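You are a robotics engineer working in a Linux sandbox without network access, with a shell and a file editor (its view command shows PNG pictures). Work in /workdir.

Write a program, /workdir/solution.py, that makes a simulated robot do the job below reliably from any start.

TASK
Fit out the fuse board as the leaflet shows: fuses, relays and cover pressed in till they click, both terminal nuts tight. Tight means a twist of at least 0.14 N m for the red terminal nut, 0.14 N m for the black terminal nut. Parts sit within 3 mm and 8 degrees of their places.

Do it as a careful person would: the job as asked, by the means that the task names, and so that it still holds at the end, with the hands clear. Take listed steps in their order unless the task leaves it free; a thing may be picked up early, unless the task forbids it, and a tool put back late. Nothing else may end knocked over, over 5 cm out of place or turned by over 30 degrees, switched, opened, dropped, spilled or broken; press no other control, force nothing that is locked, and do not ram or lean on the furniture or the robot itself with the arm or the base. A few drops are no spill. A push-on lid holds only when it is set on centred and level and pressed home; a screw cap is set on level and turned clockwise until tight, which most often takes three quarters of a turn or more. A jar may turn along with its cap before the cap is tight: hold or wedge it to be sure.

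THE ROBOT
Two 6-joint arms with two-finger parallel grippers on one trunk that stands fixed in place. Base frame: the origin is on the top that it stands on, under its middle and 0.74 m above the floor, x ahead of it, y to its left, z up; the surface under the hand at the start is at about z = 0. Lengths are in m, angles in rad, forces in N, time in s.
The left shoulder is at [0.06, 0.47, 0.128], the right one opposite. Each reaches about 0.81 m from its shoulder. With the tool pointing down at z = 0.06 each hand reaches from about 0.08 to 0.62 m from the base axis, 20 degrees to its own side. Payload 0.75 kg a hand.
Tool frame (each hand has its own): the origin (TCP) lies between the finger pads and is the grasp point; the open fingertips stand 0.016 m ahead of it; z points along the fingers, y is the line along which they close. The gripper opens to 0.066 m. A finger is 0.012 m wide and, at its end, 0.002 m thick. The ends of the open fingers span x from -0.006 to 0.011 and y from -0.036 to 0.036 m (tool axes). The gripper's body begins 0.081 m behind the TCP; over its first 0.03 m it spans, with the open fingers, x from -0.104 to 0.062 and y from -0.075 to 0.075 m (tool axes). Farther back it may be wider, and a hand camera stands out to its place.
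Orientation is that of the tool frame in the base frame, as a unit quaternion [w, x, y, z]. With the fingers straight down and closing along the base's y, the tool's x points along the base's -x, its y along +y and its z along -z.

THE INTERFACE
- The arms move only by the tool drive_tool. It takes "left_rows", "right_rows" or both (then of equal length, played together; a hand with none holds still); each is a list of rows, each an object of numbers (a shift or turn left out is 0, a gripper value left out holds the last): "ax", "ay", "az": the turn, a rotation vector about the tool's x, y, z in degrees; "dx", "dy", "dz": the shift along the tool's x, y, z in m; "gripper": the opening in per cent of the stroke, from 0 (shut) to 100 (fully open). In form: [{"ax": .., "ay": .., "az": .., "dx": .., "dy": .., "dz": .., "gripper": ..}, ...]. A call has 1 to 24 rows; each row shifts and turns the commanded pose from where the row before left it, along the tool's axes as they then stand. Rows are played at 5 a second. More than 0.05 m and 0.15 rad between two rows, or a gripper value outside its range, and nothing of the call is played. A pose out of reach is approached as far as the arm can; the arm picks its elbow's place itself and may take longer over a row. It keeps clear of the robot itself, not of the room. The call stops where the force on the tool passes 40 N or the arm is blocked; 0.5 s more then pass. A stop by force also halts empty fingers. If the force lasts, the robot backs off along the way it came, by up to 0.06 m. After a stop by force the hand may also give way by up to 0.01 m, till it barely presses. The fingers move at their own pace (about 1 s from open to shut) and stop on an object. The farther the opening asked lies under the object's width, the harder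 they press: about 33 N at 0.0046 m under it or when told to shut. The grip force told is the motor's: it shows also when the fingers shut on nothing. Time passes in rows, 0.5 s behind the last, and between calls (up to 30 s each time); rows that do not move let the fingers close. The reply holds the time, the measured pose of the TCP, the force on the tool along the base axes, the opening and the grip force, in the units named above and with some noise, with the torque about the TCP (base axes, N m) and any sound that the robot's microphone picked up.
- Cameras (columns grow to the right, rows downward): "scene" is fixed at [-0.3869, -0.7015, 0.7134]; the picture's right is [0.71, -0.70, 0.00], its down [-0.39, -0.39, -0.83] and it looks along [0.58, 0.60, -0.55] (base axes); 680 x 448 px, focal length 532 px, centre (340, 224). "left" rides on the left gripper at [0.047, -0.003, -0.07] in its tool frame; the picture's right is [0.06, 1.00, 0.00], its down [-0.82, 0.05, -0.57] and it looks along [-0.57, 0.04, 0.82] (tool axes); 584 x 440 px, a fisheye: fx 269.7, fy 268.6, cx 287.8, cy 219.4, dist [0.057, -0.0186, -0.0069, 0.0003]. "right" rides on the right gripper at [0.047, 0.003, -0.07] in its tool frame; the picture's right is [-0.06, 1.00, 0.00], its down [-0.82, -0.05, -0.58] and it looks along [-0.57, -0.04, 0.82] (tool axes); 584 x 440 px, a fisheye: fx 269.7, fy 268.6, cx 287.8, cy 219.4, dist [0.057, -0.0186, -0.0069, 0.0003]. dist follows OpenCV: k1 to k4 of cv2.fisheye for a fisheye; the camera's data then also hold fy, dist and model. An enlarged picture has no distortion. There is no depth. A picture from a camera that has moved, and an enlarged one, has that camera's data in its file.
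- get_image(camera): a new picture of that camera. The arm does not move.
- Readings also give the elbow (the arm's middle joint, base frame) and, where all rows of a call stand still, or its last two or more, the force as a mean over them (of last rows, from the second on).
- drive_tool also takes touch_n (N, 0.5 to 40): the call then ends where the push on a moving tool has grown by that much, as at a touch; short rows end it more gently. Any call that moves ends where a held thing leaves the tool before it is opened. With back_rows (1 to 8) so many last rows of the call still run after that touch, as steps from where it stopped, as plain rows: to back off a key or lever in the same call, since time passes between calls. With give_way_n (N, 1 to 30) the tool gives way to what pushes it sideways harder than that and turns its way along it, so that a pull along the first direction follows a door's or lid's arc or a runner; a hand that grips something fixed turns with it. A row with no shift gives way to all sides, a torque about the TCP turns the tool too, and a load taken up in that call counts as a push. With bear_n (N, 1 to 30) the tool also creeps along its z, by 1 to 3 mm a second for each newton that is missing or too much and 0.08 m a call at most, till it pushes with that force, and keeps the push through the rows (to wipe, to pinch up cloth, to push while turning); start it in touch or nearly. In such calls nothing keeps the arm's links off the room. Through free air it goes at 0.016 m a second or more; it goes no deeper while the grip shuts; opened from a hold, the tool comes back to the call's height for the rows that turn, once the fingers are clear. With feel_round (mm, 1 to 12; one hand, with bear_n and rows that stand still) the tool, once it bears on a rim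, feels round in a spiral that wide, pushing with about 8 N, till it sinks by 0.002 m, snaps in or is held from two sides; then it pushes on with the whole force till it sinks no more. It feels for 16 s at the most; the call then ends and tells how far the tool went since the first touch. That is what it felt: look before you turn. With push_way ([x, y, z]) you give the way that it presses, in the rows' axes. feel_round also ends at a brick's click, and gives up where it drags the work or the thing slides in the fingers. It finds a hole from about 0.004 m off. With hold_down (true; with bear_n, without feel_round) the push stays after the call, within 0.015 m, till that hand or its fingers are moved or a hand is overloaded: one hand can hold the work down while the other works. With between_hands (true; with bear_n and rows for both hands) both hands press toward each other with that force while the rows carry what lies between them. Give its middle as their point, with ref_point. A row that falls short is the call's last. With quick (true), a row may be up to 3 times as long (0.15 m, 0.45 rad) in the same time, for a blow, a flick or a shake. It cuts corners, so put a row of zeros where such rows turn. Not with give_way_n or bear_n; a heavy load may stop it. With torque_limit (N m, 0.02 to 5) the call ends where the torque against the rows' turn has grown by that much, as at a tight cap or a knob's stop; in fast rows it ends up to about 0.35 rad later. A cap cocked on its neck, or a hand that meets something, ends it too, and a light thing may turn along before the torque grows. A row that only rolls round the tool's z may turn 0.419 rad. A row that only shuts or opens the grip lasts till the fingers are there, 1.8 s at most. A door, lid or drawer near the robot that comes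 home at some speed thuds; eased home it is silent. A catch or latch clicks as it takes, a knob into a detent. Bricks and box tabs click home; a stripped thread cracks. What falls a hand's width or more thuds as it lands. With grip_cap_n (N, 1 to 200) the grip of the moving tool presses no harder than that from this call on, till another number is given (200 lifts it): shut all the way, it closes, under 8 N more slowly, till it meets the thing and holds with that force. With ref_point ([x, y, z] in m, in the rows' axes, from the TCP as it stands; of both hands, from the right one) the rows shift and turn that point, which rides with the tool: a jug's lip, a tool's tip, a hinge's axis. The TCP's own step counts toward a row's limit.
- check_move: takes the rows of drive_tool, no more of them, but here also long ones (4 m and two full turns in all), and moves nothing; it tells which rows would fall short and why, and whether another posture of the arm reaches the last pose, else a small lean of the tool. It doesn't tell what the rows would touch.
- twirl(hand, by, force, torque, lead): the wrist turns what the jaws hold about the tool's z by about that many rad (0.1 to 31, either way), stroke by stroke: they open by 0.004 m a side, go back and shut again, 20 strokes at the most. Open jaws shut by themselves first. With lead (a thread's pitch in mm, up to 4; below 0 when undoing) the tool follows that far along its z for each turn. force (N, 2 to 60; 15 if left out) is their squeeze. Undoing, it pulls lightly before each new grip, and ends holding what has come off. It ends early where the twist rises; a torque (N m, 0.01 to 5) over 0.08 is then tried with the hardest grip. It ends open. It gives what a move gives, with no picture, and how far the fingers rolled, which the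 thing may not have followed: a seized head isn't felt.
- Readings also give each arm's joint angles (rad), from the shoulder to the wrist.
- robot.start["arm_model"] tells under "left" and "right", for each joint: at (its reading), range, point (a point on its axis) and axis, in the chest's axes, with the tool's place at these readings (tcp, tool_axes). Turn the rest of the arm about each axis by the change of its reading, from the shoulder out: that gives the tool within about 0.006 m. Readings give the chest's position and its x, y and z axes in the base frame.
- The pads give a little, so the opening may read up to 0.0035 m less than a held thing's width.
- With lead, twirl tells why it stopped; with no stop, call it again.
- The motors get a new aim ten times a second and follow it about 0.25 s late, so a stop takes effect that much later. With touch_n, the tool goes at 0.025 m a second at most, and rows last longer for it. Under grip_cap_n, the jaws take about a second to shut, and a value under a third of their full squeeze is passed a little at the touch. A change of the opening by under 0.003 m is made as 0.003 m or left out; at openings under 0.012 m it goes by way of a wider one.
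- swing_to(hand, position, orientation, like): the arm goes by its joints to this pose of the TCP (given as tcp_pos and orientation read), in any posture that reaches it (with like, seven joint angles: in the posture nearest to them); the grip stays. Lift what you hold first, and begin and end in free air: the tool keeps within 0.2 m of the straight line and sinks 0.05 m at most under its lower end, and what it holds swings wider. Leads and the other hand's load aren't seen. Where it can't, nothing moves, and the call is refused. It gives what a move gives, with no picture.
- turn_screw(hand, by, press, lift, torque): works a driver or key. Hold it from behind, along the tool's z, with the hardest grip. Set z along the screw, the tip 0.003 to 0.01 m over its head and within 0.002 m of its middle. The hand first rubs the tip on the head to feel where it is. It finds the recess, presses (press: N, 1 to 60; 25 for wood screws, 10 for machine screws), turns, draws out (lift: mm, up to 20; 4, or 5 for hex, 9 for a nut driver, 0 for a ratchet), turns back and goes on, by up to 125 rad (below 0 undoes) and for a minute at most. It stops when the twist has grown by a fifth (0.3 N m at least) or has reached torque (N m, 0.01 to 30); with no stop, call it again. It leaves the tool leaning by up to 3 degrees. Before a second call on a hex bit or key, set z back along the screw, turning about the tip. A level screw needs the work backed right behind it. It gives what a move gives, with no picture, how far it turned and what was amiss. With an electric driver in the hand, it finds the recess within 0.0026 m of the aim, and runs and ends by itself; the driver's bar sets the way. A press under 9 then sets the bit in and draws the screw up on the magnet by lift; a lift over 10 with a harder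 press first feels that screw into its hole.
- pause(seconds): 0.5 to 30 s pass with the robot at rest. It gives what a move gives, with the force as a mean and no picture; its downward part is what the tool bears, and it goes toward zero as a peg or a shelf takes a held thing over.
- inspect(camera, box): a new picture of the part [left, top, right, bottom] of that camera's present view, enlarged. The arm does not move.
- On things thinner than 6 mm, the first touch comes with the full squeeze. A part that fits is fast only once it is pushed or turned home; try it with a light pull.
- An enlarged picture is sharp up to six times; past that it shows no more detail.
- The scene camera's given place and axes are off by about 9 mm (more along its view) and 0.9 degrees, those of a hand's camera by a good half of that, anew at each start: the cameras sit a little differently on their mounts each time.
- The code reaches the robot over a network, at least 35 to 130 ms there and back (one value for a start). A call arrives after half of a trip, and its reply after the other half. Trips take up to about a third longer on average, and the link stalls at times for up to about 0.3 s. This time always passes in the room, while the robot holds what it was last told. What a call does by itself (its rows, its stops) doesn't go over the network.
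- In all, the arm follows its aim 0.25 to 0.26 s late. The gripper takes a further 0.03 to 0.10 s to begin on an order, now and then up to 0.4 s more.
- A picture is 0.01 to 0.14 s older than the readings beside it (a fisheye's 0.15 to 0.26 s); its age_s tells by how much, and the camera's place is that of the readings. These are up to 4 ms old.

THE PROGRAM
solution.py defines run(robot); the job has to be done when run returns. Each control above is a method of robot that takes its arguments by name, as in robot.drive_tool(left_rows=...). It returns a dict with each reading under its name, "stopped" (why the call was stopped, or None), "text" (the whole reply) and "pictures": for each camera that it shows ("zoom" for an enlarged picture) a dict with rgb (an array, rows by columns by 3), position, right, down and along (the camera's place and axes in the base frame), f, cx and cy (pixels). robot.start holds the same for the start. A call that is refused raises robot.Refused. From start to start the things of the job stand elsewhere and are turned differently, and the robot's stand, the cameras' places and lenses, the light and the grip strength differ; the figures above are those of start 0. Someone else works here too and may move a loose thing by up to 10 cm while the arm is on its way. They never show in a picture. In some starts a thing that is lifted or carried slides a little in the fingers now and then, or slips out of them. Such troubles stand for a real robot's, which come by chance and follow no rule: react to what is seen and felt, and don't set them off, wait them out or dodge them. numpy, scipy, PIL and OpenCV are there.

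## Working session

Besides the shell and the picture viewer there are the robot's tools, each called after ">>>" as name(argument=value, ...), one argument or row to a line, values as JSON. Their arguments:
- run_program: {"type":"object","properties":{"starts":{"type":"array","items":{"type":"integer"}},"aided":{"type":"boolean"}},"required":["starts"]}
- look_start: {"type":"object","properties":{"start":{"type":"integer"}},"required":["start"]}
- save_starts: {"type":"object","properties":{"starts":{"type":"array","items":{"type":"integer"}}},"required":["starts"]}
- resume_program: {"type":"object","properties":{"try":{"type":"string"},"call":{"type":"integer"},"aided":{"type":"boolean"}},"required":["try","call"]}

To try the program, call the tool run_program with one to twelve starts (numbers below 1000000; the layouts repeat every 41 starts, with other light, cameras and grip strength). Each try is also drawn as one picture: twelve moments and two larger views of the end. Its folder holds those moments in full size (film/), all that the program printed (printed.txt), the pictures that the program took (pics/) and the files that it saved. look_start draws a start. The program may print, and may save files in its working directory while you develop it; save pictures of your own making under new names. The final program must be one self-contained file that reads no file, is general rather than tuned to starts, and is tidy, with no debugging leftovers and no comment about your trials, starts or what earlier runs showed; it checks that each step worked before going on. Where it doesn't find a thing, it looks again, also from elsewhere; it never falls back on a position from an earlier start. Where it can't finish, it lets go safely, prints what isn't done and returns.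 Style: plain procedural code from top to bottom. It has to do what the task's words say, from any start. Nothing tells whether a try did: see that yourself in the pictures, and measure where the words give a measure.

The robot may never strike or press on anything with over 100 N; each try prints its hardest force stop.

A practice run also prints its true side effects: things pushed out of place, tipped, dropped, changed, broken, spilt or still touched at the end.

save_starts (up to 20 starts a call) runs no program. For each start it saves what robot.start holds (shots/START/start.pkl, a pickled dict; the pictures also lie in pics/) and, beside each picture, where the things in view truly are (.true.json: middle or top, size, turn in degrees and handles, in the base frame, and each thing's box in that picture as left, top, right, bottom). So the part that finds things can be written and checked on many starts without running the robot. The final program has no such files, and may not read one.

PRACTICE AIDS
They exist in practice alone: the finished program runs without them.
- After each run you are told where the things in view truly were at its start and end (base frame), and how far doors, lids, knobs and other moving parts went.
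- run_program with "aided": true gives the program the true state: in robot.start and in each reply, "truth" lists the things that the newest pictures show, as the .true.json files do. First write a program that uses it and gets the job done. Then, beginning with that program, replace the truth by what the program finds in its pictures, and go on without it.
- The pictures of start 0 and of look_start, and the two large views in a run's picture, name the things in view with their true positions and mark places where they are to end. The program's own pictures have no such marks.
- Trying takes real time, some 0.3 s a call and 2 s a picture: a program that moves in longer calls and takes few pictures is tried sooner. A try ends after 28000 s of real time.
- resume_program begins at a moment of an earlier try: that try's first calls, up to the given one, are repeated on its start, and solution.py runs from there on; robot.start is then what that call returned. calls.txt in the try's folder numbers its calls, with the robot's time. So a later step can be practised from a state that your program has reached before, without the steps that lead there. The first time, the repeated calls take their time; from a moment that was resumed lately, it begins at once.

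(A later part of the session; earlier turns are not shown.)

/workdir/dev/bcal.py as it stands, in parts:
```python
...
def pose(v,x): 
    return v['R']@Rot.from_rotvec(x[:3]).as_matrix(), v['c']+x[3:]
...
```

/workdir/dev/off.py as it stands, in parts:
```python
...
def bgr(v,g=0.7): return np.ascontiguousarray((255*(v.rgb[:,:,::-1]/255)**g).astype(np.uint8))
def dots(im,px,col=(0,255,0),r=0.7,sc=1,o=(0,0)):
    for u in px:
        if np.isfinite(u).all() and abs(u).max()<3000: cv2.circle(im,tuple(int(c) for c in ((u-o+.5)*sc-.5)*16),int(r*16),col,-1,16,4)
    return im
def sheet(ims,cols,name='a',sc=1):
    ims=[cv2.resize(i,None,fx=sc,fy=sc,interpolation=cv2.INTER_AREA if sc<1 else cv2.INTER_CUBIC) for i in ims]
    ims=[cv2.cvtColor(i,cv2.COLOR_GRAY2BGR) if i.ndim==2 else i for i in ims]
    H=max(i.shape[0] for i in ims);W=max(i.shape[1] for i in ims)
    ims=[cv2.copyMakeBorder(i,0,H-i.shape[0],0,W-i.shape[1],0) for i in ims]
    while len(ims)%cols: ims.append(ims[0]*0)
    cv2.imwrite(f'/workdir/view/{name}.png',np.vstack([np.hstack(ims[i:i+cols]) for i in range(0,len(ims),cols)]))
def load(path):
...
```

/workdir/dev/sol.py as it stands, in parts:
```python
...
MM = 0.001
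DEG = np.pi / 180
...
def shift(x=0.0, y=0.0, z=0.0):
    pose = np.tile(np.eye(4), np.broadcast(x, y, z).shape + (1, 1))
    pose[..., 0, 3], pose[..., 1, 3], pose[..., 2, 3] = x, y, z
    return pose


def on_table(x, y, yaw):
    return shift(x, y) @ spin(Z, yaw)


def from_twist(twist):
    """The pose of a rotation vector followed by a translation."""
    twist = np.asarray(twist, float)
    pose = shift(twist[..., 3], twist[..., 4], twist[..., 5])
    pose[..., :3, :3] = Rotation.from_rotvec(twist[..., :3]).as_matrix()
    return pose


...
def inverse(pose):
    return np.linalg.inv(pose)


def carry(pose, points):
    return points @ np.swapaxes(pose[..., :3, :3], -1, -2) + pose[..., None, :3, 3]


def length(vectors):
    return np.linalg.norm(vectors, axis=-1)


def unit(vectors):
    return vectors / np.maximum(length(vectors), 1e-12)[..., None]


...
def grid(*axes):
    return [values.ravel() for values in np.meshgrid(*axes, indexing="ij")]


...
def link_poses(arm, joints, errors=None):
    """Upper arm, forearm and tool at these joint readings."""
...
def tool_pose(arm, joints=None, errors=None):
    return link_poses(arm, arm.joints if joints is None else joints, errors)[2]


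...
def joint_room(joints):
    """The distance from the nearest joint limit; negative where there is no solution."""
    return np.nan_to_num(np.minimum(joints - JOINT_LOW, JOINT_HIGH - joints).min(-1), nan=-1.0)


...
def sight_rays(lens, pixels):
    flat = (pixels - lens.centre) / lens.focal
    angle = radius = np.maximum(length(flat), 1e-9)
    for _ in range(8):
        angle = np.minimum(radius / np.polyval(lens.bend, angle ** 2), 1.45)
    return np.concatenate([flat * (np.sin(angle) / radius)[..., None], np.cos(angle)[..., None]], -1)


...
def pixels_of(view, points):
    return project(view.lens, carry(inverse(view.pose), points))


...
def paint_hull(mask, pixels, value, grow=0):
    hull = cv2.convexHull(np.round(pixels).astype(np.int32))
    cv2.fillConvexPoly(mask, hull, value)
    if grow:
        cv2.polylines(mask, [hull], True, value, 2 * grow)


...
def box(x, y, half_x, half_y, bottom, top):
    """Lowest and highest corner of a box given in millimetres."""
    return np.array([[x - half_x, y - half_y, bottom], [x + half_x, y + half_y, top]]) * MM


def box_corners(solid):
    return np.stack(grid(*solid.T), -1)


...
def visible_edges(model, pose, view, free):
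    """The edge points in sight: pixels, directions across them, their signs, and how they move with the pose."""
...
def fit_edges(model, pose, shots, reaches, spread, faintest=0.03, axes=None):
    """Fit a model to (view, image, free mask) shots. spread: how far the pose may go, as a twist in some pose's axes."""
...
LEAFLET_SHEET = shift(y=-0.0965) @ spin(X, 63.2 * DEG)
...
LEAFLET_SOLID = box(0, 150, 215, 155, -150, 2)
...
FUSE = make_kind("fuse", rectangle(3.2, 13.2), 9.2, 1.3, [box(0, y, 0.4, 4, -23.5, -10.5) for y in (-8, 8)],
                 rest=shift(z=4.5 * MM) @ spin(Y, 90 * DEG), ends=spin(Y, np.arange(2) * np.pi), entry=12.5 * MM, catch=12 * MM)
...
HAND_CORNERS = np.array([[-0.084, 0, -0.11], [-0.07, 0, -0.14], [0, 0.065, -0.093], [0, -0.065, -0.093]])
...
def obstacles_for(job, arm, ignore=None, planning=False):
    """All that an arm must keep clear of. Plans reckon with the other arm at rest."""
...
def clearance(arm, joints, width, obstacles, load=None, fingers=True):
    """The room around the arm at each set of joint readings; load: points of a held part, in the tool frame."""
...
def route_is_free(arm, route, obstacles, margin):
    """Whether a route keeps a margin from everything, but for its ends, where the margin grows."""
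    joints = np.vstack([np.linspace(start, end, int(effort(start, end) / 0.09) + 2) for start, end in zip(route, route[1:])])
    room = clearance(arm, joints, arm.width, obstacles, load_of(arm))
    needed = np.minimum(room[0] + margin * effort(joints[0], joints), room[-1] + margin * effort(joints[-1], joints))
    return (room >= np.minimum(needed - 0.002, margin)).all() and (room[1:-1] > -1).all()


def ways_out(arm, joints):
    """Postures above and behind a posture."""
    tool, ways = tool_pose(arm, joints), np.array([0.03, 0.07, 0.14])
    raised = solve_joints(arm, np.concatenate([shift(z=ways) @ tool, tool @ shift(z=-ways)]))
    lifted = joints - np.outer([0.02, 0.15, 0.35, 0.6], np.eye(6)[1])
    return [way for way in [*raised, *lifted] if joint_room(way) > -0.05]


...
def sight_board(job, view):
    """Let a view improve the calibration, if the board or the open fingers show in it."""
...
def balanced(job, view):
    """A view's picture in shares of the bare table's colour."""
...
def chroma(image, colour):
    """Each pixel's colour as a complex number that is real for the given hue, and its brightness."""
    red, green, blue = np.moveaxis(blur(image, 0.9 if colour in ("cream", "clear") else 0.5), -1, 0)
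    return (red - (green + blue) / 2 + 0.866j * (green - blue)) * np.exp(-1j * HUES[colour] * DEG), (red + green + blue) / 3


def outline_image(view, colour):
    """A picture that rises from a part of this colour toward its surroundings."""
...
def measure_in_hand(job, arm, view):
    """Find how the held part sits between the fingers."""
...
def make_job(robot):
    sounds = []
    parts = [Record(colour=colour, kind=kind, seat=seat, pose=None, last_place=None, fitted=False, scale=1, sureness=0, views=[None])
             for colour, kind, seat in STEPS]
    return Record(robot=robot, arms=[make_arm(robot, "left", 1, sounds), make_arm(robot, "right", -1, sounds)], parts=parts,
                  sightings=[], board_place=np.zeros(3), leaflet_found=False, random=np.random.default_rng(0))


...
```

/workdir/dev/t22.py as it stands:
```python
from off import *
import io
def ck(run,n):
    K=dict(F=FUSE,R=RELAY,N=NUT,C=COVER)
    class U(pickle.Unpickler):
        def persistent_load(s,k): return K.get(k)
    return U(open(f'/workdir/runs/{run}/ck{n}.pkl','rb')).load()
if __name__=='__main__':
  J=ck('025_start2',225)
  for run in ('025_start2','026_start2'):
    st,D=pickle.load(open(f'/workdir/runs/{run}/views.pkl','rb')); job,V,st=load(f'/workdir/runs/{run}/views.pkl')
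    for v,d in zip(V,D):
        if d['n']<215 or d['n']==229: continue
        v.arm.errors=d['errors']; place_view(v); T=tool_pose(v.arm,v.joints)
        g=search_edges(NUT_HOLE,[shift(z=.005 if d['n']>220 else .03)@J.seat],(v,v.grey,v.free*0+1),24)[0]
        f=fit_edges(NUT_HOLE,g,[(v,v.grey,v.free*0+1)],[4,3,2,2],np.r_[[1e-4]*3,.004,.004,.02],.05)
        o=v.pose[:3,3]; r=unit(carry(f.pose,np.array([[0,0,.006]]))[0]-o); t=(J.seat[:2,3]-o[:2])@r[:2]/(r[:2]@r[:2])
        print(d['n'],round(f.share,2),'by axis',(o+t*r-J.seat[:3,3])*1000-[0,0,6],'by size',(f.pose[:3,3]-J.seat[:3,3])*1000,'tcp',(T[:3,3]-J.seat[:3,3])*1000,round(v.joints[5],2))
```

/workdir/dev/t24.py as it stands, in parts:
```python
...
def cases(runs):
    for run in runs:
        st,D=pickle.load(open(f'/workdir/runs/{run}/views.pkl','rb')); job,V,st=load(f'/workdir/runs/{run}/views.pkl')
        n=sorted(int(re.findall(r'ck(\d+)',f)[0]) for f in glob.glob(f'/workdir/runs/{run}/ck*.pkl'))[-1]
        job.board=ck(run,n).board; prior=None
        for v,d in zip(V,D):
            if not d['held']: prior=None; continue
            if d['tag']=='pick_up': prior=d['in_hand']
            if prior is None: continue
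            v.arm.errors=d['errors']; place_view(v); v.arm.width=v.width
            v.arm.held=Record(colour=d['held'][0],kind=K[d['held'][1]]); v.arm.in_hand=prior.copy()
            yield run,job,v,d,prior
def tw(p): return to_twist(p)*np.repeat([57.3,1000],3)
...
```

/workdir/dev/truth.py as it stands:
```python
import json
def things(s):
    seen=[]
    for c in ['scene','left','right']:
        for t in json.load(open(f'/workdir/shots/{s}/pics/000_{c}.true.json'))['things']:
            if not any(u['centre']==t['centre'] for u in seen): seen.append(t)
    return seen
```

View /workdir/view/a.png

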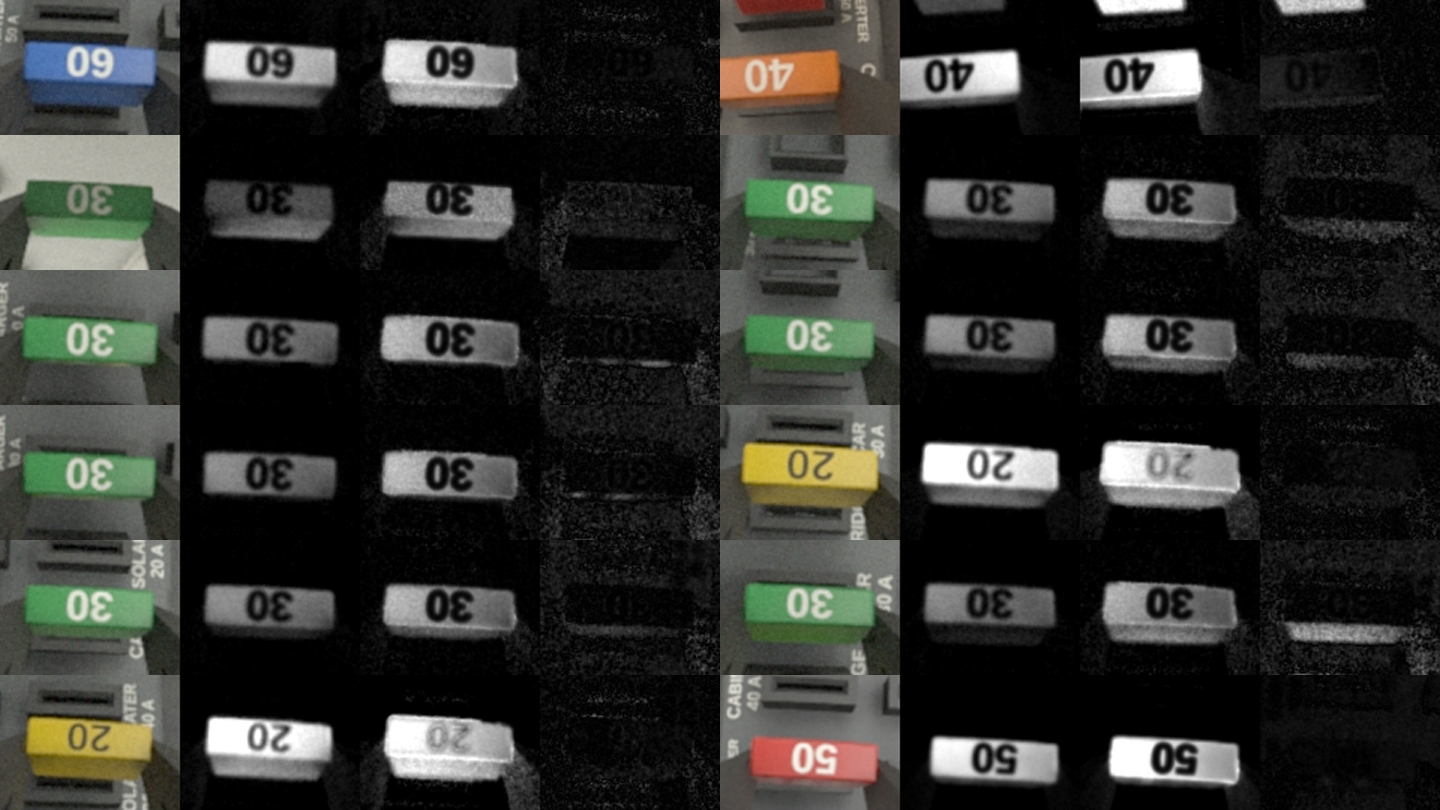

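```bash
cd /workdir/dev; cat > t26.py <<'E'
from t24 import *
old=sol.outline_image
def variant(p,k,clip,gain):
    def f(view,colour):
        if colour in('black','cream','clear'): return old(view,colour)
        tint,level=chroma(view.balanced,colour)
        own=tint.real-np.minimum(k*np.abs(tint.imag),np.maximum(tint.real,0))
        return (-gain*np.minimum(own/(level+.1)**p,clip)).astype(np.float32)
    return f
C=[]
for run,job,v,d,prior in cases(['030_start3','030_start10','030_start13']):
    if d['held'][1]=='fuse': 
        k=1 if d['tag']=='pick_up' else k+1
        if k<=3: C.append((job,v,d,prior,run))
for par in [(0,1,9,1.5),(.5,.5,9,1),(1,.5,9,.8),(1,.5,.6,.8),(1,.5,9,.5),(1,0,9,.5),(1,0,.6,.5),(.75,.3,9,.6)]:
    sol.outline_image=variant(*par); A=[];B=[];bad=[]
    for job,v,d,prior,run in C:
        v.arm.errors=d['errors']; v.arm.width=v.width; v.arm.held=Record(colour=d['held'][0],kind=FUSE); v.arm.in_hand=prior.copy()
        f=sol.measure_in_hand(job,v.arm,v); t=tw(inverse(prior)@v.arm.in_hand)
        if d['tag']=='pick_up': first=t; A.append(np.r_[t,f.share if f else 0])
        else: B.append(np.r_[t-first,f.share if f else 0])
        if abs(t[1])>4: bad.append((run[9:],d['n'],round(t[1])))
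    A=np.array(A)[:,[1,3,5,6]];B=np.array(B)[:,[1,3,5,6]]
    print(par,'pick',A.mean(0),A.std(0),'later',B.mean(0),B.std(0),bad)
E
python3 t26.py
```

```text
(0, 1, 9, 1.5) pick [-0.04  0.19 -0.03  0.84] [2.5  0.82 1.15 0.11] later [-0.82  0.17  0.08  0.84] [6.95 1.41 0.55 0.1 ] [('3', 284, 13), ('3', 286, 12), ('3', 307, -17), ('10', 85, -9), ('10', 196, -16), ('10', 198, -16), ('10', 256, -16), ('10', 258, -11), ('10', 315, -11), ('10', 317, -16), ('10', 406, -8), ('10', 408, -13), ('10', 464, -9), ('10', 466, -8), ('13', 50, -11), ('13', 52, -11), ('13', 79, -5), ('13', 154, 17), ('13', 295, 15), ('13', 363, 16), ('13', 431, 16), ('13', 501, 16)]
(0.5, 0.5, 9, 1) pick [0.   0.14 0.39 0.78] [4.05 0.95 1.32 0.09] later [-1.13  0.24  0.52  0.82] [8.71 1.65 1.07 0.1 ] [('3', 213, 19), ('3', 215, 20), ('3', 284, 15), ('3', 286, 14), ('3', 307, -18), ('3', 309, -18), ('10', 85, -12), ('10', 87, -10), ('10', 196, -14), ('10', 198, -16), ('10', 256, -17), ('10', 258, -18), ('10', 315, -16), ('10', 317, -18), ('10', 406, -14), ('10', 408, -14), ('10', 464, -14), ('10', 466, -15), ('13', 50, -11), ('13', 52, -11), ('13', 79, -11), ('13', 154, 17), ('13', 363, 16), ('13', 431, 17), ('13', 501, 16), ('13', 538, 17), ('13', 579, 17)]
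(1, 0.5, 9, 0.8) pick [-0.15  0.28  0.93  0.75] [5.01 1.28 1.53 0.09] later [-0.62  0.14  0.7   0.8 ] [6.6  1.25 1.12 0.09] [('3', 215, 20), ('3', 284, 16), ('3', 286, 16), ('3', 304, -17), ('3', 307, -18), ('3', 309, -18), ('10', 87, -11), ('10', 152, 13), ('10', 256, -17), ('10', 258, -18), ('10', 315, -17), ('10', 387, 15), ('10', 406, -14), ('10', 408, -14), ('10', 464, -14), ('10', 466, -16), ('13', 50, -11), ('13', 79, -11), ('13', 106, -14), ('13', 538, 21), ('13', 579, 21), ('13', 581, 19)]
(1, 0.5, 0.6, 0.8) pick [-0.5   0.28  0.99  0.75] [5.39 1.22 1.53 0.08] later [-0.88  0.13  0.96  0.78] [6.39 1.16 1.25 0.1 ] [('3', 215, 20), ('3', 284, 16), ('3', 286, 16), ('3', 304, -17), ('3', 307, -18), ('3', 309, -18), ('10', 85, -10), ('10', 128, -9), ('10', 256, -17), ('10', 258, -18), ('10', 315, -17), ('10', 387, 15), ('10', 406, -14), ('10', 408, -14), ('10', 464, -14), ('10', 466, -16), ('13', 50, -11), ('13', 79, -12), ('13', 579, 22)]
(1, 0.5, 9, 0.5) pick [-0.56  0.15  0.61  0.68] [8.17 1.17 2.06 0.1 ] later [-1.08  0.17  1.02  0.76] [9.41 1.49 1.43 0.14] [('3', 151, -23), ('3', 215, 20), ('3', 284, 16), ('3', 286, 16), ('3', 304, -19), ('3', 307, -18), ('3', 309, -18), ('3', 355, -18), ('3', 357, -18), ('10', 38, -21), ('10', 87, -11), ('10', 128, -14), ('10', 196, -14), ('10', 198, -16), ('10', 256, -17), ('10', 258, -10), ('10', 315, -17), ('10', 317, -18), ('10', 406, -14), ('10', 408, -14), ('10', 464, -14), ('10', 466, -16), ('13', 50, -5), ('13', 52, -5), ('13', 77, -5), ('13', 79, -5), ('13', 154, 18), ('13', 293, 16), ('13', 295, 16), ('13', 360, 15), ('13', 363, 16), ('13', 431, 17), ('13', 496, 16), ('13', 499, 16), ('13', 501, 16), ('13', 579, 21), ('13', 598, 12)]
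(1, 0, 9, 0.5) pick [-0.81  0.14  0.72  0.7 ] [7.66 1.3  2.05 0.1 ] later [-0.66  0.13  0.9   0.75] [9.1  1.43 1.31 0.14] [('3', 151, -23), ('3', 284, 16), ('3', 286, 16), ('3', 304, -20), ('3', 307, -18), ('3', 309, -18), ('3', 355, -18), ('3', 357, -18), ('10', 38, -21), ('10', 87, -11), ('10', 196, -14), ('10', 256, -17), ('10', 258, -18), ('10', 315, -17), ('10', 406, -14), ('10', 408, -14), ('10', 464, -14), ('10', 466, -16), ('13', 50, -5), ('13', 52, -12), ('13', 77, -5), ('13', 79, -5), ('13', 154, 18), ('13', 267, -8), ('13', 293, 16), ('13', 295, 16), ('13', 363, 16), ('13', 431, 17), ('13', 496, 16), ('13', 499, 16), ('13', 501, 16), ('13', 579, 21), ('13', 598, 12)]
(1, 0, 0.6, 0.5) pick [-0.65  0.15  0.81  0.7 ] [7.29 1.24 2.09 0.1 ] later [-0.38  0.15  1.17  0.74] [8.71 1.4  1.31 0.11] [('3', 151, -22), ('3', 284, 16), ('3', 286, 16), ('3', 304, -20), ('3', 307, -18), ('3', 309, -18), ('10', 40, 8), ('10', 85, -10), ('10', 128, -11), ('10', 196, -14), ('10', 256, -17), ('10', 258, -19), ('10', 315, -17), ('10', 406, -14), ('10', 408, -14), ('10', 464, -14), ('10', 466, -16), ('13', 50, -11), ('13', 52, -12), ('13', 77, -4), ('13', 79, -4), ('13', 154, 18), ('13', 267, -8), ('13', 293, 16), ('13', 295, 16), ('13', 363, 16), ('13', 431, 17), ('13', 496, 16), ('13', 501, 16), ('13', 579, 21), ('13', 598, 12)]
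(0.75, 0.3, 9, 0.6) pick [-0.45  0.09  0.37  0.7 ] [7.38 1.07 1.65 0.11] later [-0.94  0.29  0.93  0.75] [9.33 1.53 1.23 0.14] [('3', 151, -22), ('3', 215, 20), ('3', 284, 15), ('3', 286, 15), ('3', 304, -17), ('3', 307, -18), ('3', 309, -18), ('3', 355, -18), ('10', 38, -20), ('10', 87, -11), ('10', 108, -17), ('10', 196, -14), ('10', 198, -16), ('10', 256, -17), ('10', 258, -18), ('10', 315, -17), ('10', 317, -18), ('10', 406, -14), ('10', 408, -14), ('10', 464, -14), ('10', 466, -16), ('13', 50, -5), ('13', 52, -11), ('13', 77, -5), ('13', 79, -5), ('13', 154, 17), ('13', 293, 16), ('13', 295, 16), ('13', 360, 15), ('13', 363, 16), ('13', 431, 17), ('13', 496, 15), ('13', 499, 16), ('13', 501, 16), ('13', 538, 20), ('13', 579, 20)]
```

```bash
cd /workdir/dev; cat > t27.py <<'E'
from t24 import *
TH=.6
def best_silhouette(view, part, guesses, reach):
    tint, level = chroma(view.balanced, part.colour)
    own = cv2.morphologyEx(((tint.real - HP * np.abs(tint.imag)) / (level + LV)).astype(np.float32), cv2.MORPH_CLOSE, np.ones((CL, CL)))
    outlines = pixels_of(view, carry(guesses, box_corners(part.kind.solids[0])))
    inside = np.zeros(own.shape, np.uint8)
    paint_hull(inside, outlines[0], 1)
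    image = np.pad(np.clip(own / max(np.percentile(own[inside > 0], 70), 0.05) - TH, -0.3, 0.3), 200).astype(np.float32)
    results = []
    for guess, pixels in zip(guesses, outlines):
        (left, top), (width, height) = pixels.min(0).astype(int), np.ptp(pixels, axis=0).astype(int) + 3
        fine = np.zeros((4 * height, 4 * width), np.float32)
        paint_hull(fine, (pixels - [left, top]) * 4 + 1.5, 1)
        window = image[top + 200 - reach:top + 200 + height + reach, left + 200:left + 200 + width]
        scores = cv2.matchTemplate(window, cv2.resize(fine, (width, height), interpolation=cv2.INTER_AREA), cv2.TM_CCORR)[:, 0]
        before, after = sight_rays(view.lens, pixels.mean(0) + np.array([[0, 0], [0, scores.argmax() - reach]]))
        results.append((scores.max(), view.pose @ from_twist(np.r_[np.cross(before, after), 0, 0, 0]) @ inverse(view.pose) @ guess, scores[reach]))
    return max(results, key=lambda result: result[0])[:2], results[0][2]
def measure(job,arm,view):
    view.balanced=balanced(job,view); tool=tool_pose(arm,view.joints); pose=tool@arm.in_hand
    pitch,depth=grid(np.r_[0,np.arange(-30,31,2.5)]*DEG,np.array([0,-6,-4,-2,2,4,6])*MM)
    ray=unit(pose[:3,3]-view.pose[:3,3])
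    g=shift(*np.outer(ray,depth))@pose@from_twist(np.outer(pitch,np.r_[arm.in_hand[1,:3],0,0,0]))
    (s,p),s0=best_silhouette(view,arm.held,g,24)
    fit=fit_edges(FUSE.model,p,[(view,outline_image(view,arm.held.colour),np.ones_like(view.free))],[2.5,2,1.5],np.r_[0.01,0.02,0.01,0.003,0.0005,0.003],FA,tool)
    return inverse(tool)@p,inverse(tool)@fit.pose,fit.share,s0/s
C=[]
for run,job,v,d,prior in cases(['030_start3','030_start10','030_start13']):
    if d['held'][1]=='fuse': 
        k=1 if d['tag']=='pick_up' else k+1
        if k<=3: C.append((job,v,d,prior,run))
for TH,HP,LV,CL,FA in [(.6,.3,.1,5,.03),(.5,.3,.1,5,.03),(.6,0,.1,5,.03),(.5,.3,.3,5,.03),(.7,.3,.1,5,.03)]:
    A=[];B=[];bad=[]
    for job,v,d,prior,run in C:
        v.arm.errors=d['errors']; v.arm.width=v.width; v.arm.held=Record(colour=d['held'][0],kind=FUSE); v.arm.in_hand=prior.copy()
        p,q,sh,r=measure(job,v.arm,v); t=np.r_[tw(inverse(prior)@p)[[1,3,5]],tw(inverse(prior)@q)[[1,3,5]]]
        if d['tag']=='pick_up': first=t; A.append(np.r_[t,sh,r])
        else: B.append(np.r_[t-first,sh,r])
        if abs(t[3])>4: bad.append((run[9:],d['n'],round(t[0]),round(t[3])))
    A=np.array(A);B=np.array(B)
    print(TH,HP,LV,CL,'\n pick',A.mean(0),A.std(0),'\n later',B.mean(0),B.std(0),bad)
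E
time python3 t27.py
```

```text
0.6 0.3 0.1 5 
 pick [-3.87  0.2  -2.4  -3.16  0.02 -0.22  0.79  0.81] [10.26  1.68  2.05  9.82  0.94  1.28  0.13  0.16] 
 later [-0.52  0.01  2.17 -0.95  0.22  0.14  0.84  0.85] [3.07 0.76 1.85 3.52 0.96 0.86 0.16 0.16] [('3', 106, -22, -21), ('3', 108, -27, -27), ('3', 151, -25, -24), ('3', 153, -23, -22), ('3', 193, -17, -18), ('3', 195, -22, -21), ('3', 284, 25, 24), ('3', 286, 22, 21), ('10', 38, 20, 20), ('10', 40, 25, 23), ('10', 85, -18, -14), ('10', 87, -18, -18), ('10', 128, -13, -13), ('10', 131, -14, -13), ('10', 148, 7, 6), ('10', 150, 4, 6), ('10', 176, -12, -11), ('10', 178, -12, -12), ('10', 256, -8, -11), ('10', 385, -25, -23), ('10', 387, -18, -18), ('10', 464, -5, -9), ('10', 466, -16, -14), ('13', 50, -5, -6), ('13', 52, -5, -6), ('13', 77, -5, -5), ('13', 79, -5, -5), ('13', 104, -5, -8), ('13', 106, -5, -8), ('13', 130, -10, -9), ('13', 132, -10, -9), ('13', 267, -22, -21), ('13', 270, -17, -17), ('13', 536, -22, -21), ('13', 538, -19, -18), ('13', 558, 3, 6), ('13', 560, 3, 6), ('13', 579, -14, -14), ('13', 581, -19, -20), ('13', 598, 10, 11), ('13', 602, 13, 11)]
0.5 0.3 0.1 5 
 pick [-3.17  0.27 -1.6  -2.66  0.25 -0.2   0.81  0.86] [10.34  1.12  1.6  10.01  0.92  1.17  0.13  0.14] 
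 later [-0.04 -0.14  1.82 -0.2   0.02  0.13  0.83  0.89] [5.35 0.75 1.52 5.26 0.6  0.59 0.15 0.13] [('3', 106, -25, -24), ('3', 108, -25, -24), ('3', 151, -25, -24), ('3', 153, -21, -20), ('3', 193, -17, -18), ('3', 195, -17, -17), ('3', 284, 25, 24), ('3', 286, 20, 18), ('10', 38, 18, 19), ('10', 40, 23, 21), ('10', 85, -20, -20), ('10', 87, -20, -19), ('10', 128, -11, -10), ('10', 131, -11, -9), ('10', 176, -12, -11), ('10', 178, -10, -8), ('10', 385, -25, -23), ('10', 387, -15, -15), ('13', 50, -3, -5), ('13', 52, -3, -6), ('13', 77, -5, -5), ('13', 79, -5, -5), ('13', 130, -8, -6), ('13', 132, -10, -9), ('13', 267, -17, -18), ('13', 270, -17, -18), ('13', 536, -19, -18), ('13', 538, -15, -15), ('13', 558, 3, 6), ('13', 560, 3, 6), ('13', 579, 23, 23), ('13', 581, -19, -18)]
0.6 0 0.1 5 
 pick [-3.87  0.19 -2.27 -3.12  0.02 -0.18  0.79  0.82] [10.26  1.65  2.02  9.83  0.94  1.28  0.13  0.16] 
 later [-0.3  -0.01  2.   -0.7   0.15  0.18  0.82  0.86] [2.68 0.76 1.77 3.1  0.84 0.68 0.16 0.16] [('3', 106, -22, -21), ('3', 108, -27, -27), ('3', 151, -25, -24), ('3', 153, -23, -22), ('3', 193, -17, -18), ('3', 195, -22, -21), ('3', 284, 25, 24), ('3', 286, 22, 21), ('10', 38, 20, 20), ('10', 40, 25, 23), ('10', 85, -18, -14), ('10', 87, -18, -18), ('10', 128, -13, -13), ('10', 131, -14, -13), ('10', 148, 7, 6), ('10', 150, 4, 6), ('10', 176, -12, -11), ('10', 178, -12, -12), ('10', 385, -25, -23), ('10', 387, -18, -18), ('13', 50, -5, -6), ('13', 52, -3, -5), ('13', 77, -5, -5), ('13', 79, -5, -5), ('13', 104, -5, -8), ('13', 106, -5, -8), ('13', 130, -10, -9), ('13', 132, -10, -9), ('13', 267, -22, -21), ('13', 270, -17, -17), ('13', 536, -22, -21), ('13', 538, -19, -18), ('13', 558, 3, 6), ('13', 560, 3, 6), ('13', 579, -14, -14), ('13', 581, -19, -20), ('13', 598, 10, 11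)]
0.5 0.3 0.3 5 
 pick [-3.68  0.35 -1.77 -3.21  0.26 -0.05  0.81  0.87] [8.66 1.15 1.78 8.04 0.87 1.13 0.12 0.14] 
 later [ 0.07 -0.08  1.56  0.01 -0.02  0.07  0.82  0.89] [1.77 0.7  1.35 2.17 0.7  0.58 0.16 0.12] [('3', 106, -25, -24), ('3', 108, -25, -24), ('3', 151, -20, -20), ('3', 153, -21, -20), ('3', 193, -15, -13), ('3', 195, -13, -10), ('3', 284, 20, 17), ('3', 286, 20, 18), ('10', 38, 15, 15), ('10', 40, 18, 19), ('10', 85, -15, -13), ('10', 87, -18, -16), ('10', 128, -13, -14), ('10', 131, -11, -12), ('10', 176, -8, -5), ('10', 178, -8, -6), ('10', 256, -6, -5), ('10', 385, -20, -20), ('10', 387, -15, -15), ('13', 50, -3, -5), ('13', 52, -3, -6), ('13', 77, -3, -5), ('13', 79, -5, -5), ('13', 130, -8, -6), ('13', 132, -8, -6), ('13', 267, -15, -14), ('13', 270, -12, -12), ('13', 536, -19, -18), ('13', 538, -15, -15), ('13', 558, 3, 6), ('13', 560, 3, 6), ('13', 579, -19, -17), ('13', 581, -19, -18)]
0.7 0.3 0.1 5 
 pick [-3.66  0.31 -3.43 -2.96  0.09 -0.31  0.72  0.71] [13.01  2.01  2.29 12.48  1.19  1.27  0.17  0.21] 
 later [-0.43  0.02  2.66 -1.38  0.33  0.14  0.83  0.76] [4.89 0.96 1.94 5.2  1.23 0.89 0.18 0.22] [('3', 106, -27, -27), ('3', 108, -27, -27), ('3', 125, 5, 5), ('3', 151, -25, -25), ('3', 153, -31, -31), ('3', 193, -27, -26), ('3', 195, -27, -27), ('3', 284, 29, 30), ('3', 286, 25, 24), ('3', 304, -16, -16), ('10', 38, 25, 23), ('10', 40, 27, 27), ('10', 85, -20, -20), ('10', 87, -30, -28), ('10', 128, 29, 29), ('10', 131, 26, 24), ('10', 148, 7, 6), ('10', 150, 13, 12), ('10', 152, 4, 6), ('10', 176, -12, -11), ('10', 178, -12, -12), ('10', 256, -14, -14), ('10', 258, -19, -17), ('10', 315, -8, -11), ('10', 317, -6, -6), ('10', 385, -25, -23), ('10', 387, -18, -19), ('10', 406, -5, -7), ('10', 408, -5, -8), ('10', 464, -8, -9), ('10', 466,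 -16, -14), ('10', 531, -8, -12), ('13', 50, -5, -6), ('13', 52, -8, -8), ('13', 77, -5, -5), ('13', 79, -5, -5), ('13', 104, -5, -8), ('13', 106, -5, -8), ('13', 130, -12, -12), ('13', 132, -19, -18), ('13', 267, -26, -23), ('13', 270, -17, -18), ('13', 536, -24, -22), ('13', 538, -19, -20), ('13', 556, 8, 8), ('13', 558, 13, 11), ('13', 560, 13, 11), ('13', 579, -19, -17), ('13', 581, -22, -21), ('13', 598, 8, 8), ('13', 600, 13, 11), ('13', 602, 13, 11)]
real	1m31.852s
user	1m29.973s
sys	0m1.780s
```

```bash
cd /workdir/dev; cat > t28.py <<'E'
from t24 import *
ims=[]
want=[('3',106),('3',284),('10',38),('10',85),('10',128),('10',176),('13',50),('13',77),('13',558),('13',154),('13',151),('3',307)]
for run,job,v,d,prior in cases(['030_start3','030_start10','030_start13']):
    if (run[9:],d['n']) in want:
        P=tool_pose(v.arm,v.joints)@prior; c=pixels_of(v,P[None,:3,3])[0].astype(int); o=c-[65,50]; sc=3.6
        im=cv2.resize(bgr(v,.6)[o[1]:o[1]+100,o[0]:o[0]+130],None,fx=sc,fy=sc,interpolation=cv2.INTER_CUBIC); cv2.putText(im,f"{run[9:]} {d['n']}",(5,20),0,.7,(0,255,255),2)
        dots(im,visible_edges(FUSE.model,P,v,v.free*0+1).pixels,(255,0,255),.9,sc,o); ims.append(im)
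sheet(ims,3)
E
python3 t28.py
```

```text
(no output)
```

View /workdir/view/a.png

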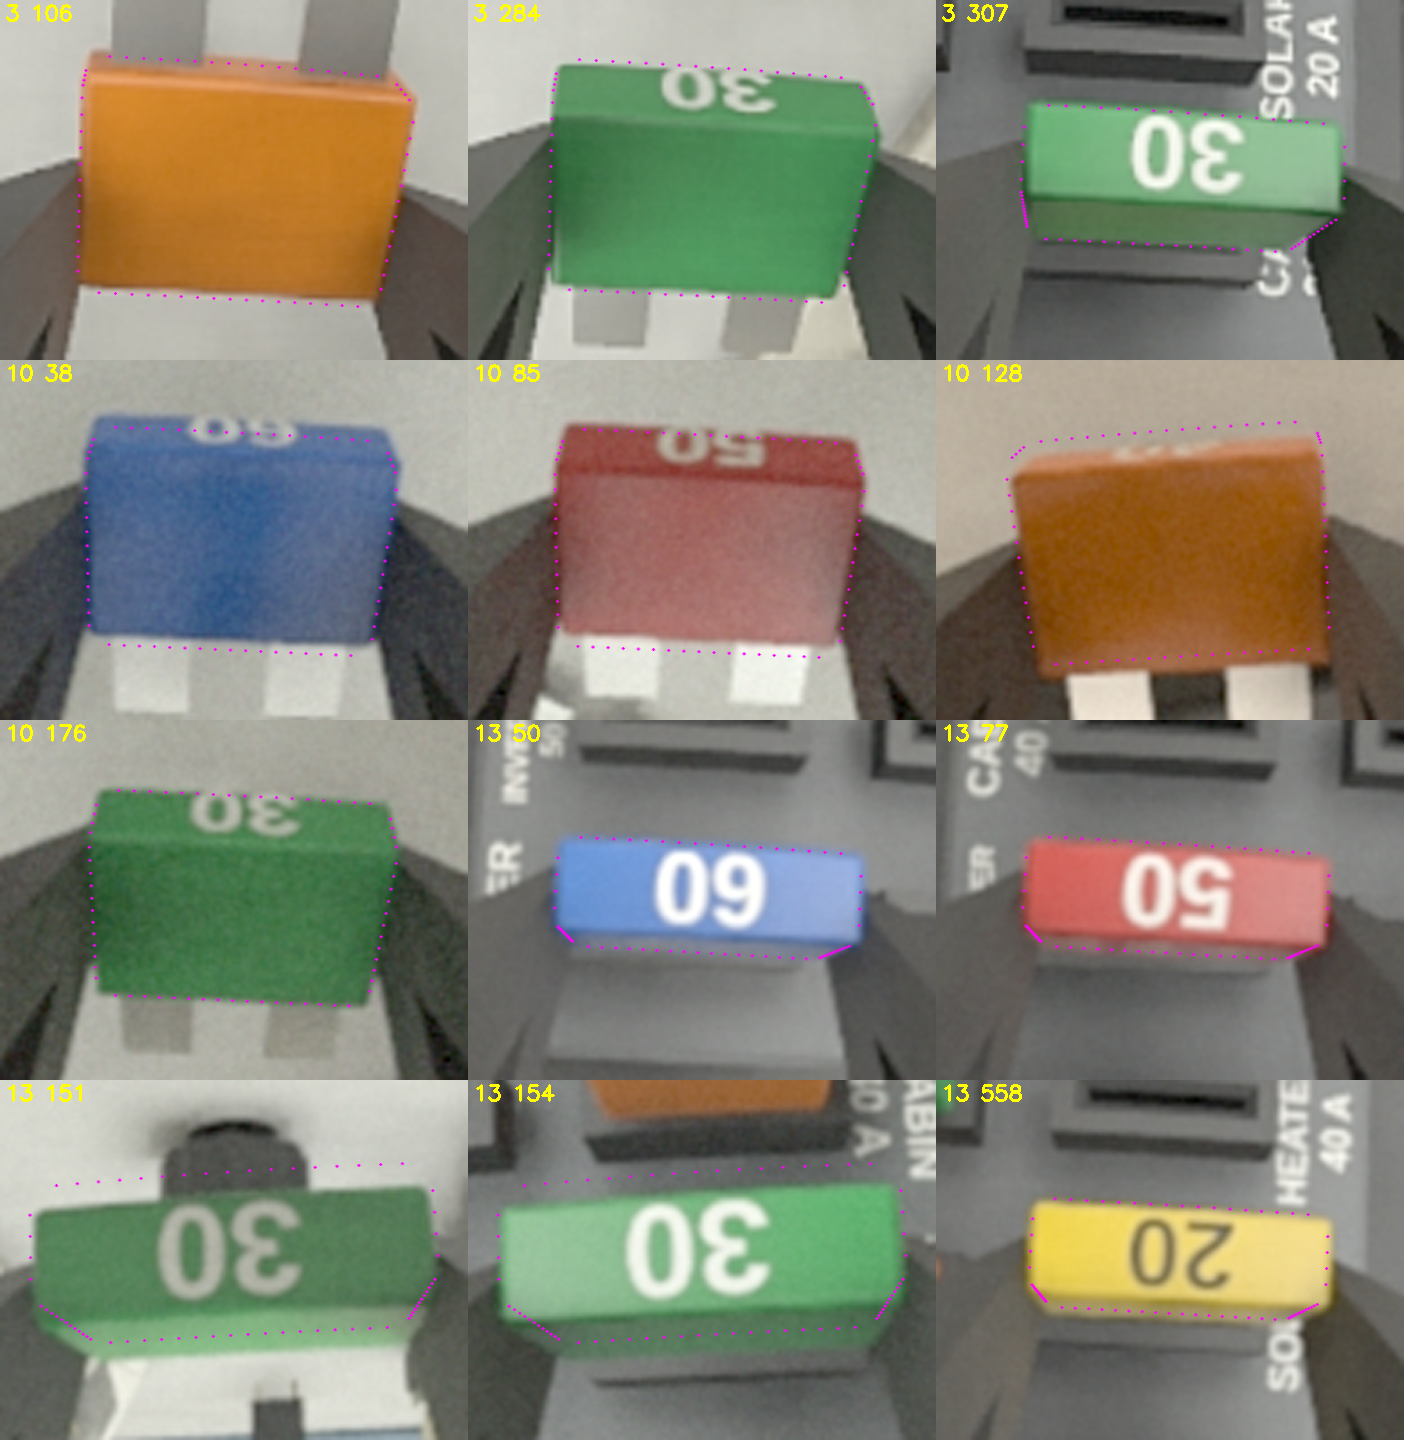

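```bash
cd /workdir/dev; cat > t29.py <<'E'
from off import *
job0,V,st=load('/workdir/runs/030_start4/views.pkl')
job=make_job(Record(start=st)); job.arms=job0.arms
job.fixtures = {"leaflet": (on_table(0.47, 0, -90 * DEG) @ LEAFLET_SHEET, [LEAFLET_SOLID * [2.5, 1, 1]]),"unseen": (np.eye(4), [box(300, 0, 400, 700, -70, 70)])}
job.arms[1].joints=job.arms[1].rest
for v in V:
    v.arm.joints=v.joints; f=sight_board(job,v); print(v.joints,f and f.share,job.board_place,v.arm.errors[:6])
a=job.arms[0]; ob=obstacles_for(job,a)
print(joint_room(a.joints),[round(clearance(a,a.joints[None],a.width,[o])[0],3) for o in ob][:10])
_,fore,tool=link_poses(a,a.joints); c=carry(inverse(fore)@tool,HAND_CORNERS); print(length(c-np.clip(c,[0,0,0],[0,0,.26])))
for w in ways_out(a,a.joints): print(w,route_is_free(a,[a.joints,w],ob,.008),clearance(a,w[None],a.width,ob))
E
python3 t29.py
```

```text
[-0.95  0.17  1.33 -0.34  1.32 -1.69] 0.7153075822603719 [ 0.3  -0.06 -1.61] [ 0.   -0.   -0.01 -0.09 -0.02 -0.02]
[-0.81  0.64  0.95 -0.43  1.45  2.72] 0.705982905982906 [ 0.3  -0.06 -1.59] [-0.   -0.01  0.01 -0.09 -0.03 -0.04]
[-1.49  0.97  0.35  0.66  1.8  -2.57] 0.8029801324503312 [ 0.3  -0.06 -1.6 ] [ 0.   -0.01  0.   -0.1  -0.02 -0.04]
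0.14758369760267387 [np.float64(-1.0), np.float64(-1.0), np.float64(-1.0), np.float64(-1.0), np.float64(-1.0), np.float64(-1.0), np.float64(-1.0), np.float64(-1.0), np.float64(-1.0), np.float64(-1.0)]
[0.09 0.06 0.11 0.13]
[-1.49  0.95  0.35  0.66  1.8  -2.57] True [-1.]
[-1.49  0.82  0.35  0.66  1.8  -2.57] False [-1.]
[-1.49  0.62  0.35  0.66  1.8  -2.57] False [-1.]
[-1.49  0.37  0.35  0.66  1.8  -2.57] False [-1.]
```

```bash
cd /workdir; awk '/PART 5 green/{f=1} /PART 6/{f=0} f' runs/030_start3/printed.txt | grep -v ^CK | cut -c1-170 | head -24; sed -n '228,238p;247,267p' runs/030_start3/log.txt | cut -c1-220; cd dev; python3 -c "
from truth import things
for t in things(3): print(t['name'],t['centre'],t['yaw'],t['tilt'])"; cat > t30.py <<'E'
from off import *
import sys
run=sys.argv[1]; ns=[int(x) for x in sys.argv[2:]]
st,D=pickle.load(open(f'/workdir/runs/{run}/views.pkl','rb')); job,V,st=load(f'/workdir/runs/{run}/views.pkl')
ims=[]
for v,d in zip(V,D):
    if d['n'] in ns or (len(ns)==2 and ns[0]<=d['n']<=ns[1]):
        im=bgr(v,.6)[:340,52:532].copy(); cv2.putText(im,f"{d['n']} {d['tag']}",(5,20),0,.7,(0,255,255),2); ims.append(im)
sheet(ims,3)
E
python3 t30.py 030_start3 224 268
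```

```text
PART 5 green fuse 223@484
  exam 227@490 (array([251.52, 387.27,   4.29]), 'zaxis', array([-0.34,  0.94,  0.  ]), 'sure', 0.17)
  pick 227@490 left cost 11.9 [162.48  -0.    77.5  -15.78   0.    12.78] 0.041
Setback with the green fuse: the fingers did not get it.
  RECOVER 236@505
PART 5 green fuse 238@508
  search 242@515 68 missing []
  exam 246@522 (array([250.79, 386.66,   4.52]), 'zaxis', array([-0.32,  0.95, -0.05]), 'sure', 0.17)
  stage [-23.51  87.76  23.51 175.   225.     4.5 ] cpu 14
  pick 246@522 left cost 4.2 [  0.    90.01   0.   -14.3    0.     9.  ] 0.041
Setback with the green fuse: the left arm was stopped: stopped in row 3 (left hand): the force on the tool passed its limit at 43 N (the readings are from after the stop)
  RECOVER 254@552
PART 5 green fuse 254@552
  exam 258@557 (array([250.88, 387.63,   4.46]), 'zaxis', array([-0.34,  0.94,  0.  ]), 'sure', 0.14)
  pick 258@557 left cost 11.4 [162.48  -0.    77.5  -16.89   0.     9.81] 0.041
Setback with the green fuse: the fingers did not get it.
  RECOVER 267@573
PART 5 green fuse 269@576
  search 273@583 76 missing []
  exam 277@589 (array([251.11, 386.85,   5.97]), 'zaxis', array([-0.34,  0.91, -0.23]), 'sure', 0.1)
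  stage [-46.73 -80.93 -46.73 475.   400.     4.5 ] cpu 10
  pick 277@589 left cost 4.3 [ -0.   -90.01  -0.    14.3    0.    -4.5 ] 0.041
    inhand 284@609 0.85 [ 0.21 13.28  0.26  0.09  0.09 -0.26]
    refit [-1.11  0.1   0.27 -2.38 -0.09  0.89] w 0.0278
228 497.5 drive_tool left travel<pick_up<g<fetch {'left_rows': 24} [0.258, 0.418, 0.0636] [5.1, 2.4, -1.9] [-0.09, 0.12, -0.14] 0.0406 []
229 499.7 drive_tool left travel<pick_up<g<fetch {'left_rows': 8} [0.2481, 0.4208, 0.052] [-2.2, -1.0, -0.4] [0.03, -0.02, 0.04] 0.0406 []
230 499.7 get_image left look<look<pick_up<g<fetch<fit_part {'camera': 'left'}     
231 500.9 drive_tool left glide<pick_up<g<fetch {'left_rows': 5} [0.2512, 0.412, 0.0389] [0.0, 1.2, 3.7] [-0.11, 0.04, -0.13] 0.0406 []
232 501.7 drive_tool left glide<pick_up<g<fetch {'left_rows': 4} [0.2513, 0.4119, 0.0388] [0.7, 1.1, 3.2] [-0.12, 0.1, -0.14] 0.0406 []
233 502.5 drive_tool left glide<pick_up<g<fetch {'left_rows': 4} [0.2511, 0.4119, 0.0387] [-0.1, 2.4, 2.9] [-0.11, 0.07, -0.14] 0.0406 []
234 503.4 drive_tool left glide<pick_up<g<fetch {'left_rows': 4} [0.251, 0.4118, 0.0386] [0.5, 1.2, 3.4] [-0.1, 0.07, -0.13] 0.0406 []
235 504.2 drive_tool left glide<pick_up<g<fetch {'left_rows': 4} [0.2509, 0.4118, 0.0385] [0.1, 2.2, 3.1] [-0.08, 0.06, -0.15] 0.0406 []
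236 505.4 drive_tool left set_fingers<pick_up<g<fetch<fit_part<g {'left_rows': 1, 'grip_cap_n': 200} [0.2507, 0.4114, 0.0384] [-0.1, 0.9, 0.6] [-0.11, 0.02, 0.02] 0.0 []
237 506.8 drive_tool left set_fingers<free_hands<g<persist<run<run {'left_rows': 1, 'grip_cap_n': 200} [0.2506, 0.4114, 0.0379] [4.3, 1.1, -0.8] [0.08, 0.13, -0.07] 0.0406 []
238 508.4 drive_tool left glide<free_hands<g<persist {'left_rows': 5} [0.25, 0.4098, 0.0692] [0.3, 1.0, -0.5] [-0.11, 0.08, -0.14] 0.0406 []
247 543.1 drive_tool left travel<pick_up<g<fetch {'left_rows': 24} [0.2478, 0.3871, 0.0619] [6.1, -1.9, -0.4] [0.01, 0.17, 0.03] 0.0406 []
248 545.1 drive_tool left travel<pick_up<g<fetch {'left_rows': 7} [0.2391, 0.3892, 0.0521] [-1.5, 0.5, -1.1] [0.01, -0.16, -0.04] 0.0406 []
249 545.1 get_image left look<look<pick_up<g<fetch<fit_part {'camera': 'left'}     
250 546.9 drive_tool left glide<pick_up<g<fetch {'left_rows': 5} [0.2444, 0.3928, 0.0226] [3.7, -1.3, 0.1] [0.12, 0.16, -0.05] 0.0406 []
251 548.1 drive_tool left glide<pick_up<g<fetch {'left_rows': 3} [0.2441, 0.3932, 0.0188] [-2.7, 2.6, 9.2] [0.06, 0.26, -0.04] 0.0406 []
252 549.3 drive_tool left glide<pick_up<g<fetch {'left_rows': 3} [0.2442, 0.3932, 0.0187] [-5.3, 3.3, 16.9] [0.1, 0.56, -0.13] 0.041 []
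253 550.5 drive_tool left glide<pick_up<g<fetch {'left_rows': 3} [0.2443, 0.3932, 0.0186] [-8.3, 6.3, 28.2] [-0.06, 0.78, -0.14] 0.0413 []
254 551.6 drive_tool left glide<pick_up<g<fetch {'left_rows': 3} [0.2441, 0.393, 0.0188] [-4.1, 1.2, 9.7] [-0.06, 0.16, -0.1] 0.0406 ['stopped in row 3 (left hand): the force on the tool passed its limit at 43 N (the rea
255 553.4 drive_tool left travel<glance<look_at<examine {'left_rows': 5} [0.2318, 0.3763, 0.0813] [0.4, -0.8, -1.4] [-0.02, -0.21, -0.03] 0.0659 []
256 553.4 get_image left look<look<glance<look_at<examine<g {'camera': 'left'}     
257 557.0 drive_tool left travel<glance<look_at<examine {'left_rows': 14} [0.2877, 0.4091, 0.0774] [-2.9, -1.8, -0.4] [0.08, -0.09, 0.0] 0.0659 []
258 557.0 get_image left look<look<glance<look_at<examine<g {'camera': 'left'}     
259 564.1 drive_tool left travel<pick_up<g<fetch {'left_rows': 24} [0.2604, 0.4159, 0.0671] [4.7, 2.7, -0.8] [-0.08, 0.1, -0.1] 0.0406 []
260 566.7 drive_tool left travel<pick_up<g<fetch {'left_rows': 10} [0.2498, 0.4186, 0.0546] [0.4, 0.4, -0.3] [0.01, 0.02, -0.03] 0.0406 []
261 566.7 get_image left look<look<pick_up<g<fetch<fit_part {'camera': 'left'}     
262 568.1 drive_tool left glide<pick_up<g<fetch {'left_rows': 5} [0.2525, 0.4078, 0.038] [2.9, 5.3, 2.6] [-0.07, 0.33, -0.36] 0.0406 []
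263 569.1 drive_tool left glide<pick_up<g<fetch {'left_rows': 4} [0.2525, 0.4076, 0.0379] [3.7, 3.8, 1.9] [-0.08, 0.34, -0.37] 0.0406 []
264 569.9 drive_tool left glide<pick_up<g<fetch {'left_rows': 4} [0.2525, 0.4076, 0.0379] [3.4, 4.1, 2.5] [-0.07, 0.36, -0.34] 0.0406 []
265 570.7 drive_tool left glide<pick_up<g<fetch {'left_rows': 4} [0.2524, 0.4075, 0.0379] [3.3, 3.7, 2.6] [-0.05, 0.34, -0.33] 0.0406 []
266 571.5 drive_tool left glide<pick_up<g<fetch {'left_rows': 4} [0.2524, 0.4075, 0.0379] [3.3, 4.4, 3.2] [-0.09, 0.38, -0.33] 0.0406 []
267 572.9 drive_tool left set_fingers<pick_up<g<fetch<fit_part<g {'left_rows': 1, 'grip_cap_n': 200} [0.2515, 0.4064, 0.0375] [3.4, 2.3, 2.7] [-0.05, 0.24, -0.26] 0.0 []
blue fuse [0.134, 0.153, 0.005] -48.0 90
red fuse [0.467, 0.369, 0.005] -85.0 90
orange fuse [0.477, 0.187, 0.005] 149.0 90
green fuse [0.254, 0.377, 0.005] -71.0 90
yellow fuse [0.486, 0.256, 0.005] -20.0 90
green fuse [0.252, 0.023, 0.005] -177.0 90
yellow fuse [0.492, 0.482, 0.005] -23.0 90
orange fuse [0.24, 0.276, 0.005] 77.0 90
black relay [0.355, 0.566, 0.018] 106.0 0
cream relay [0.17, 0.368, 0.018] -6.0 0
red terminal nut [0.446, -0.086, 0.008] 75.0 0
black terminal nut [0.205, 0.143, 0.008] 133.0 0
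fuse cover [0.103, -0.266, 0.033] 149.0 0
```

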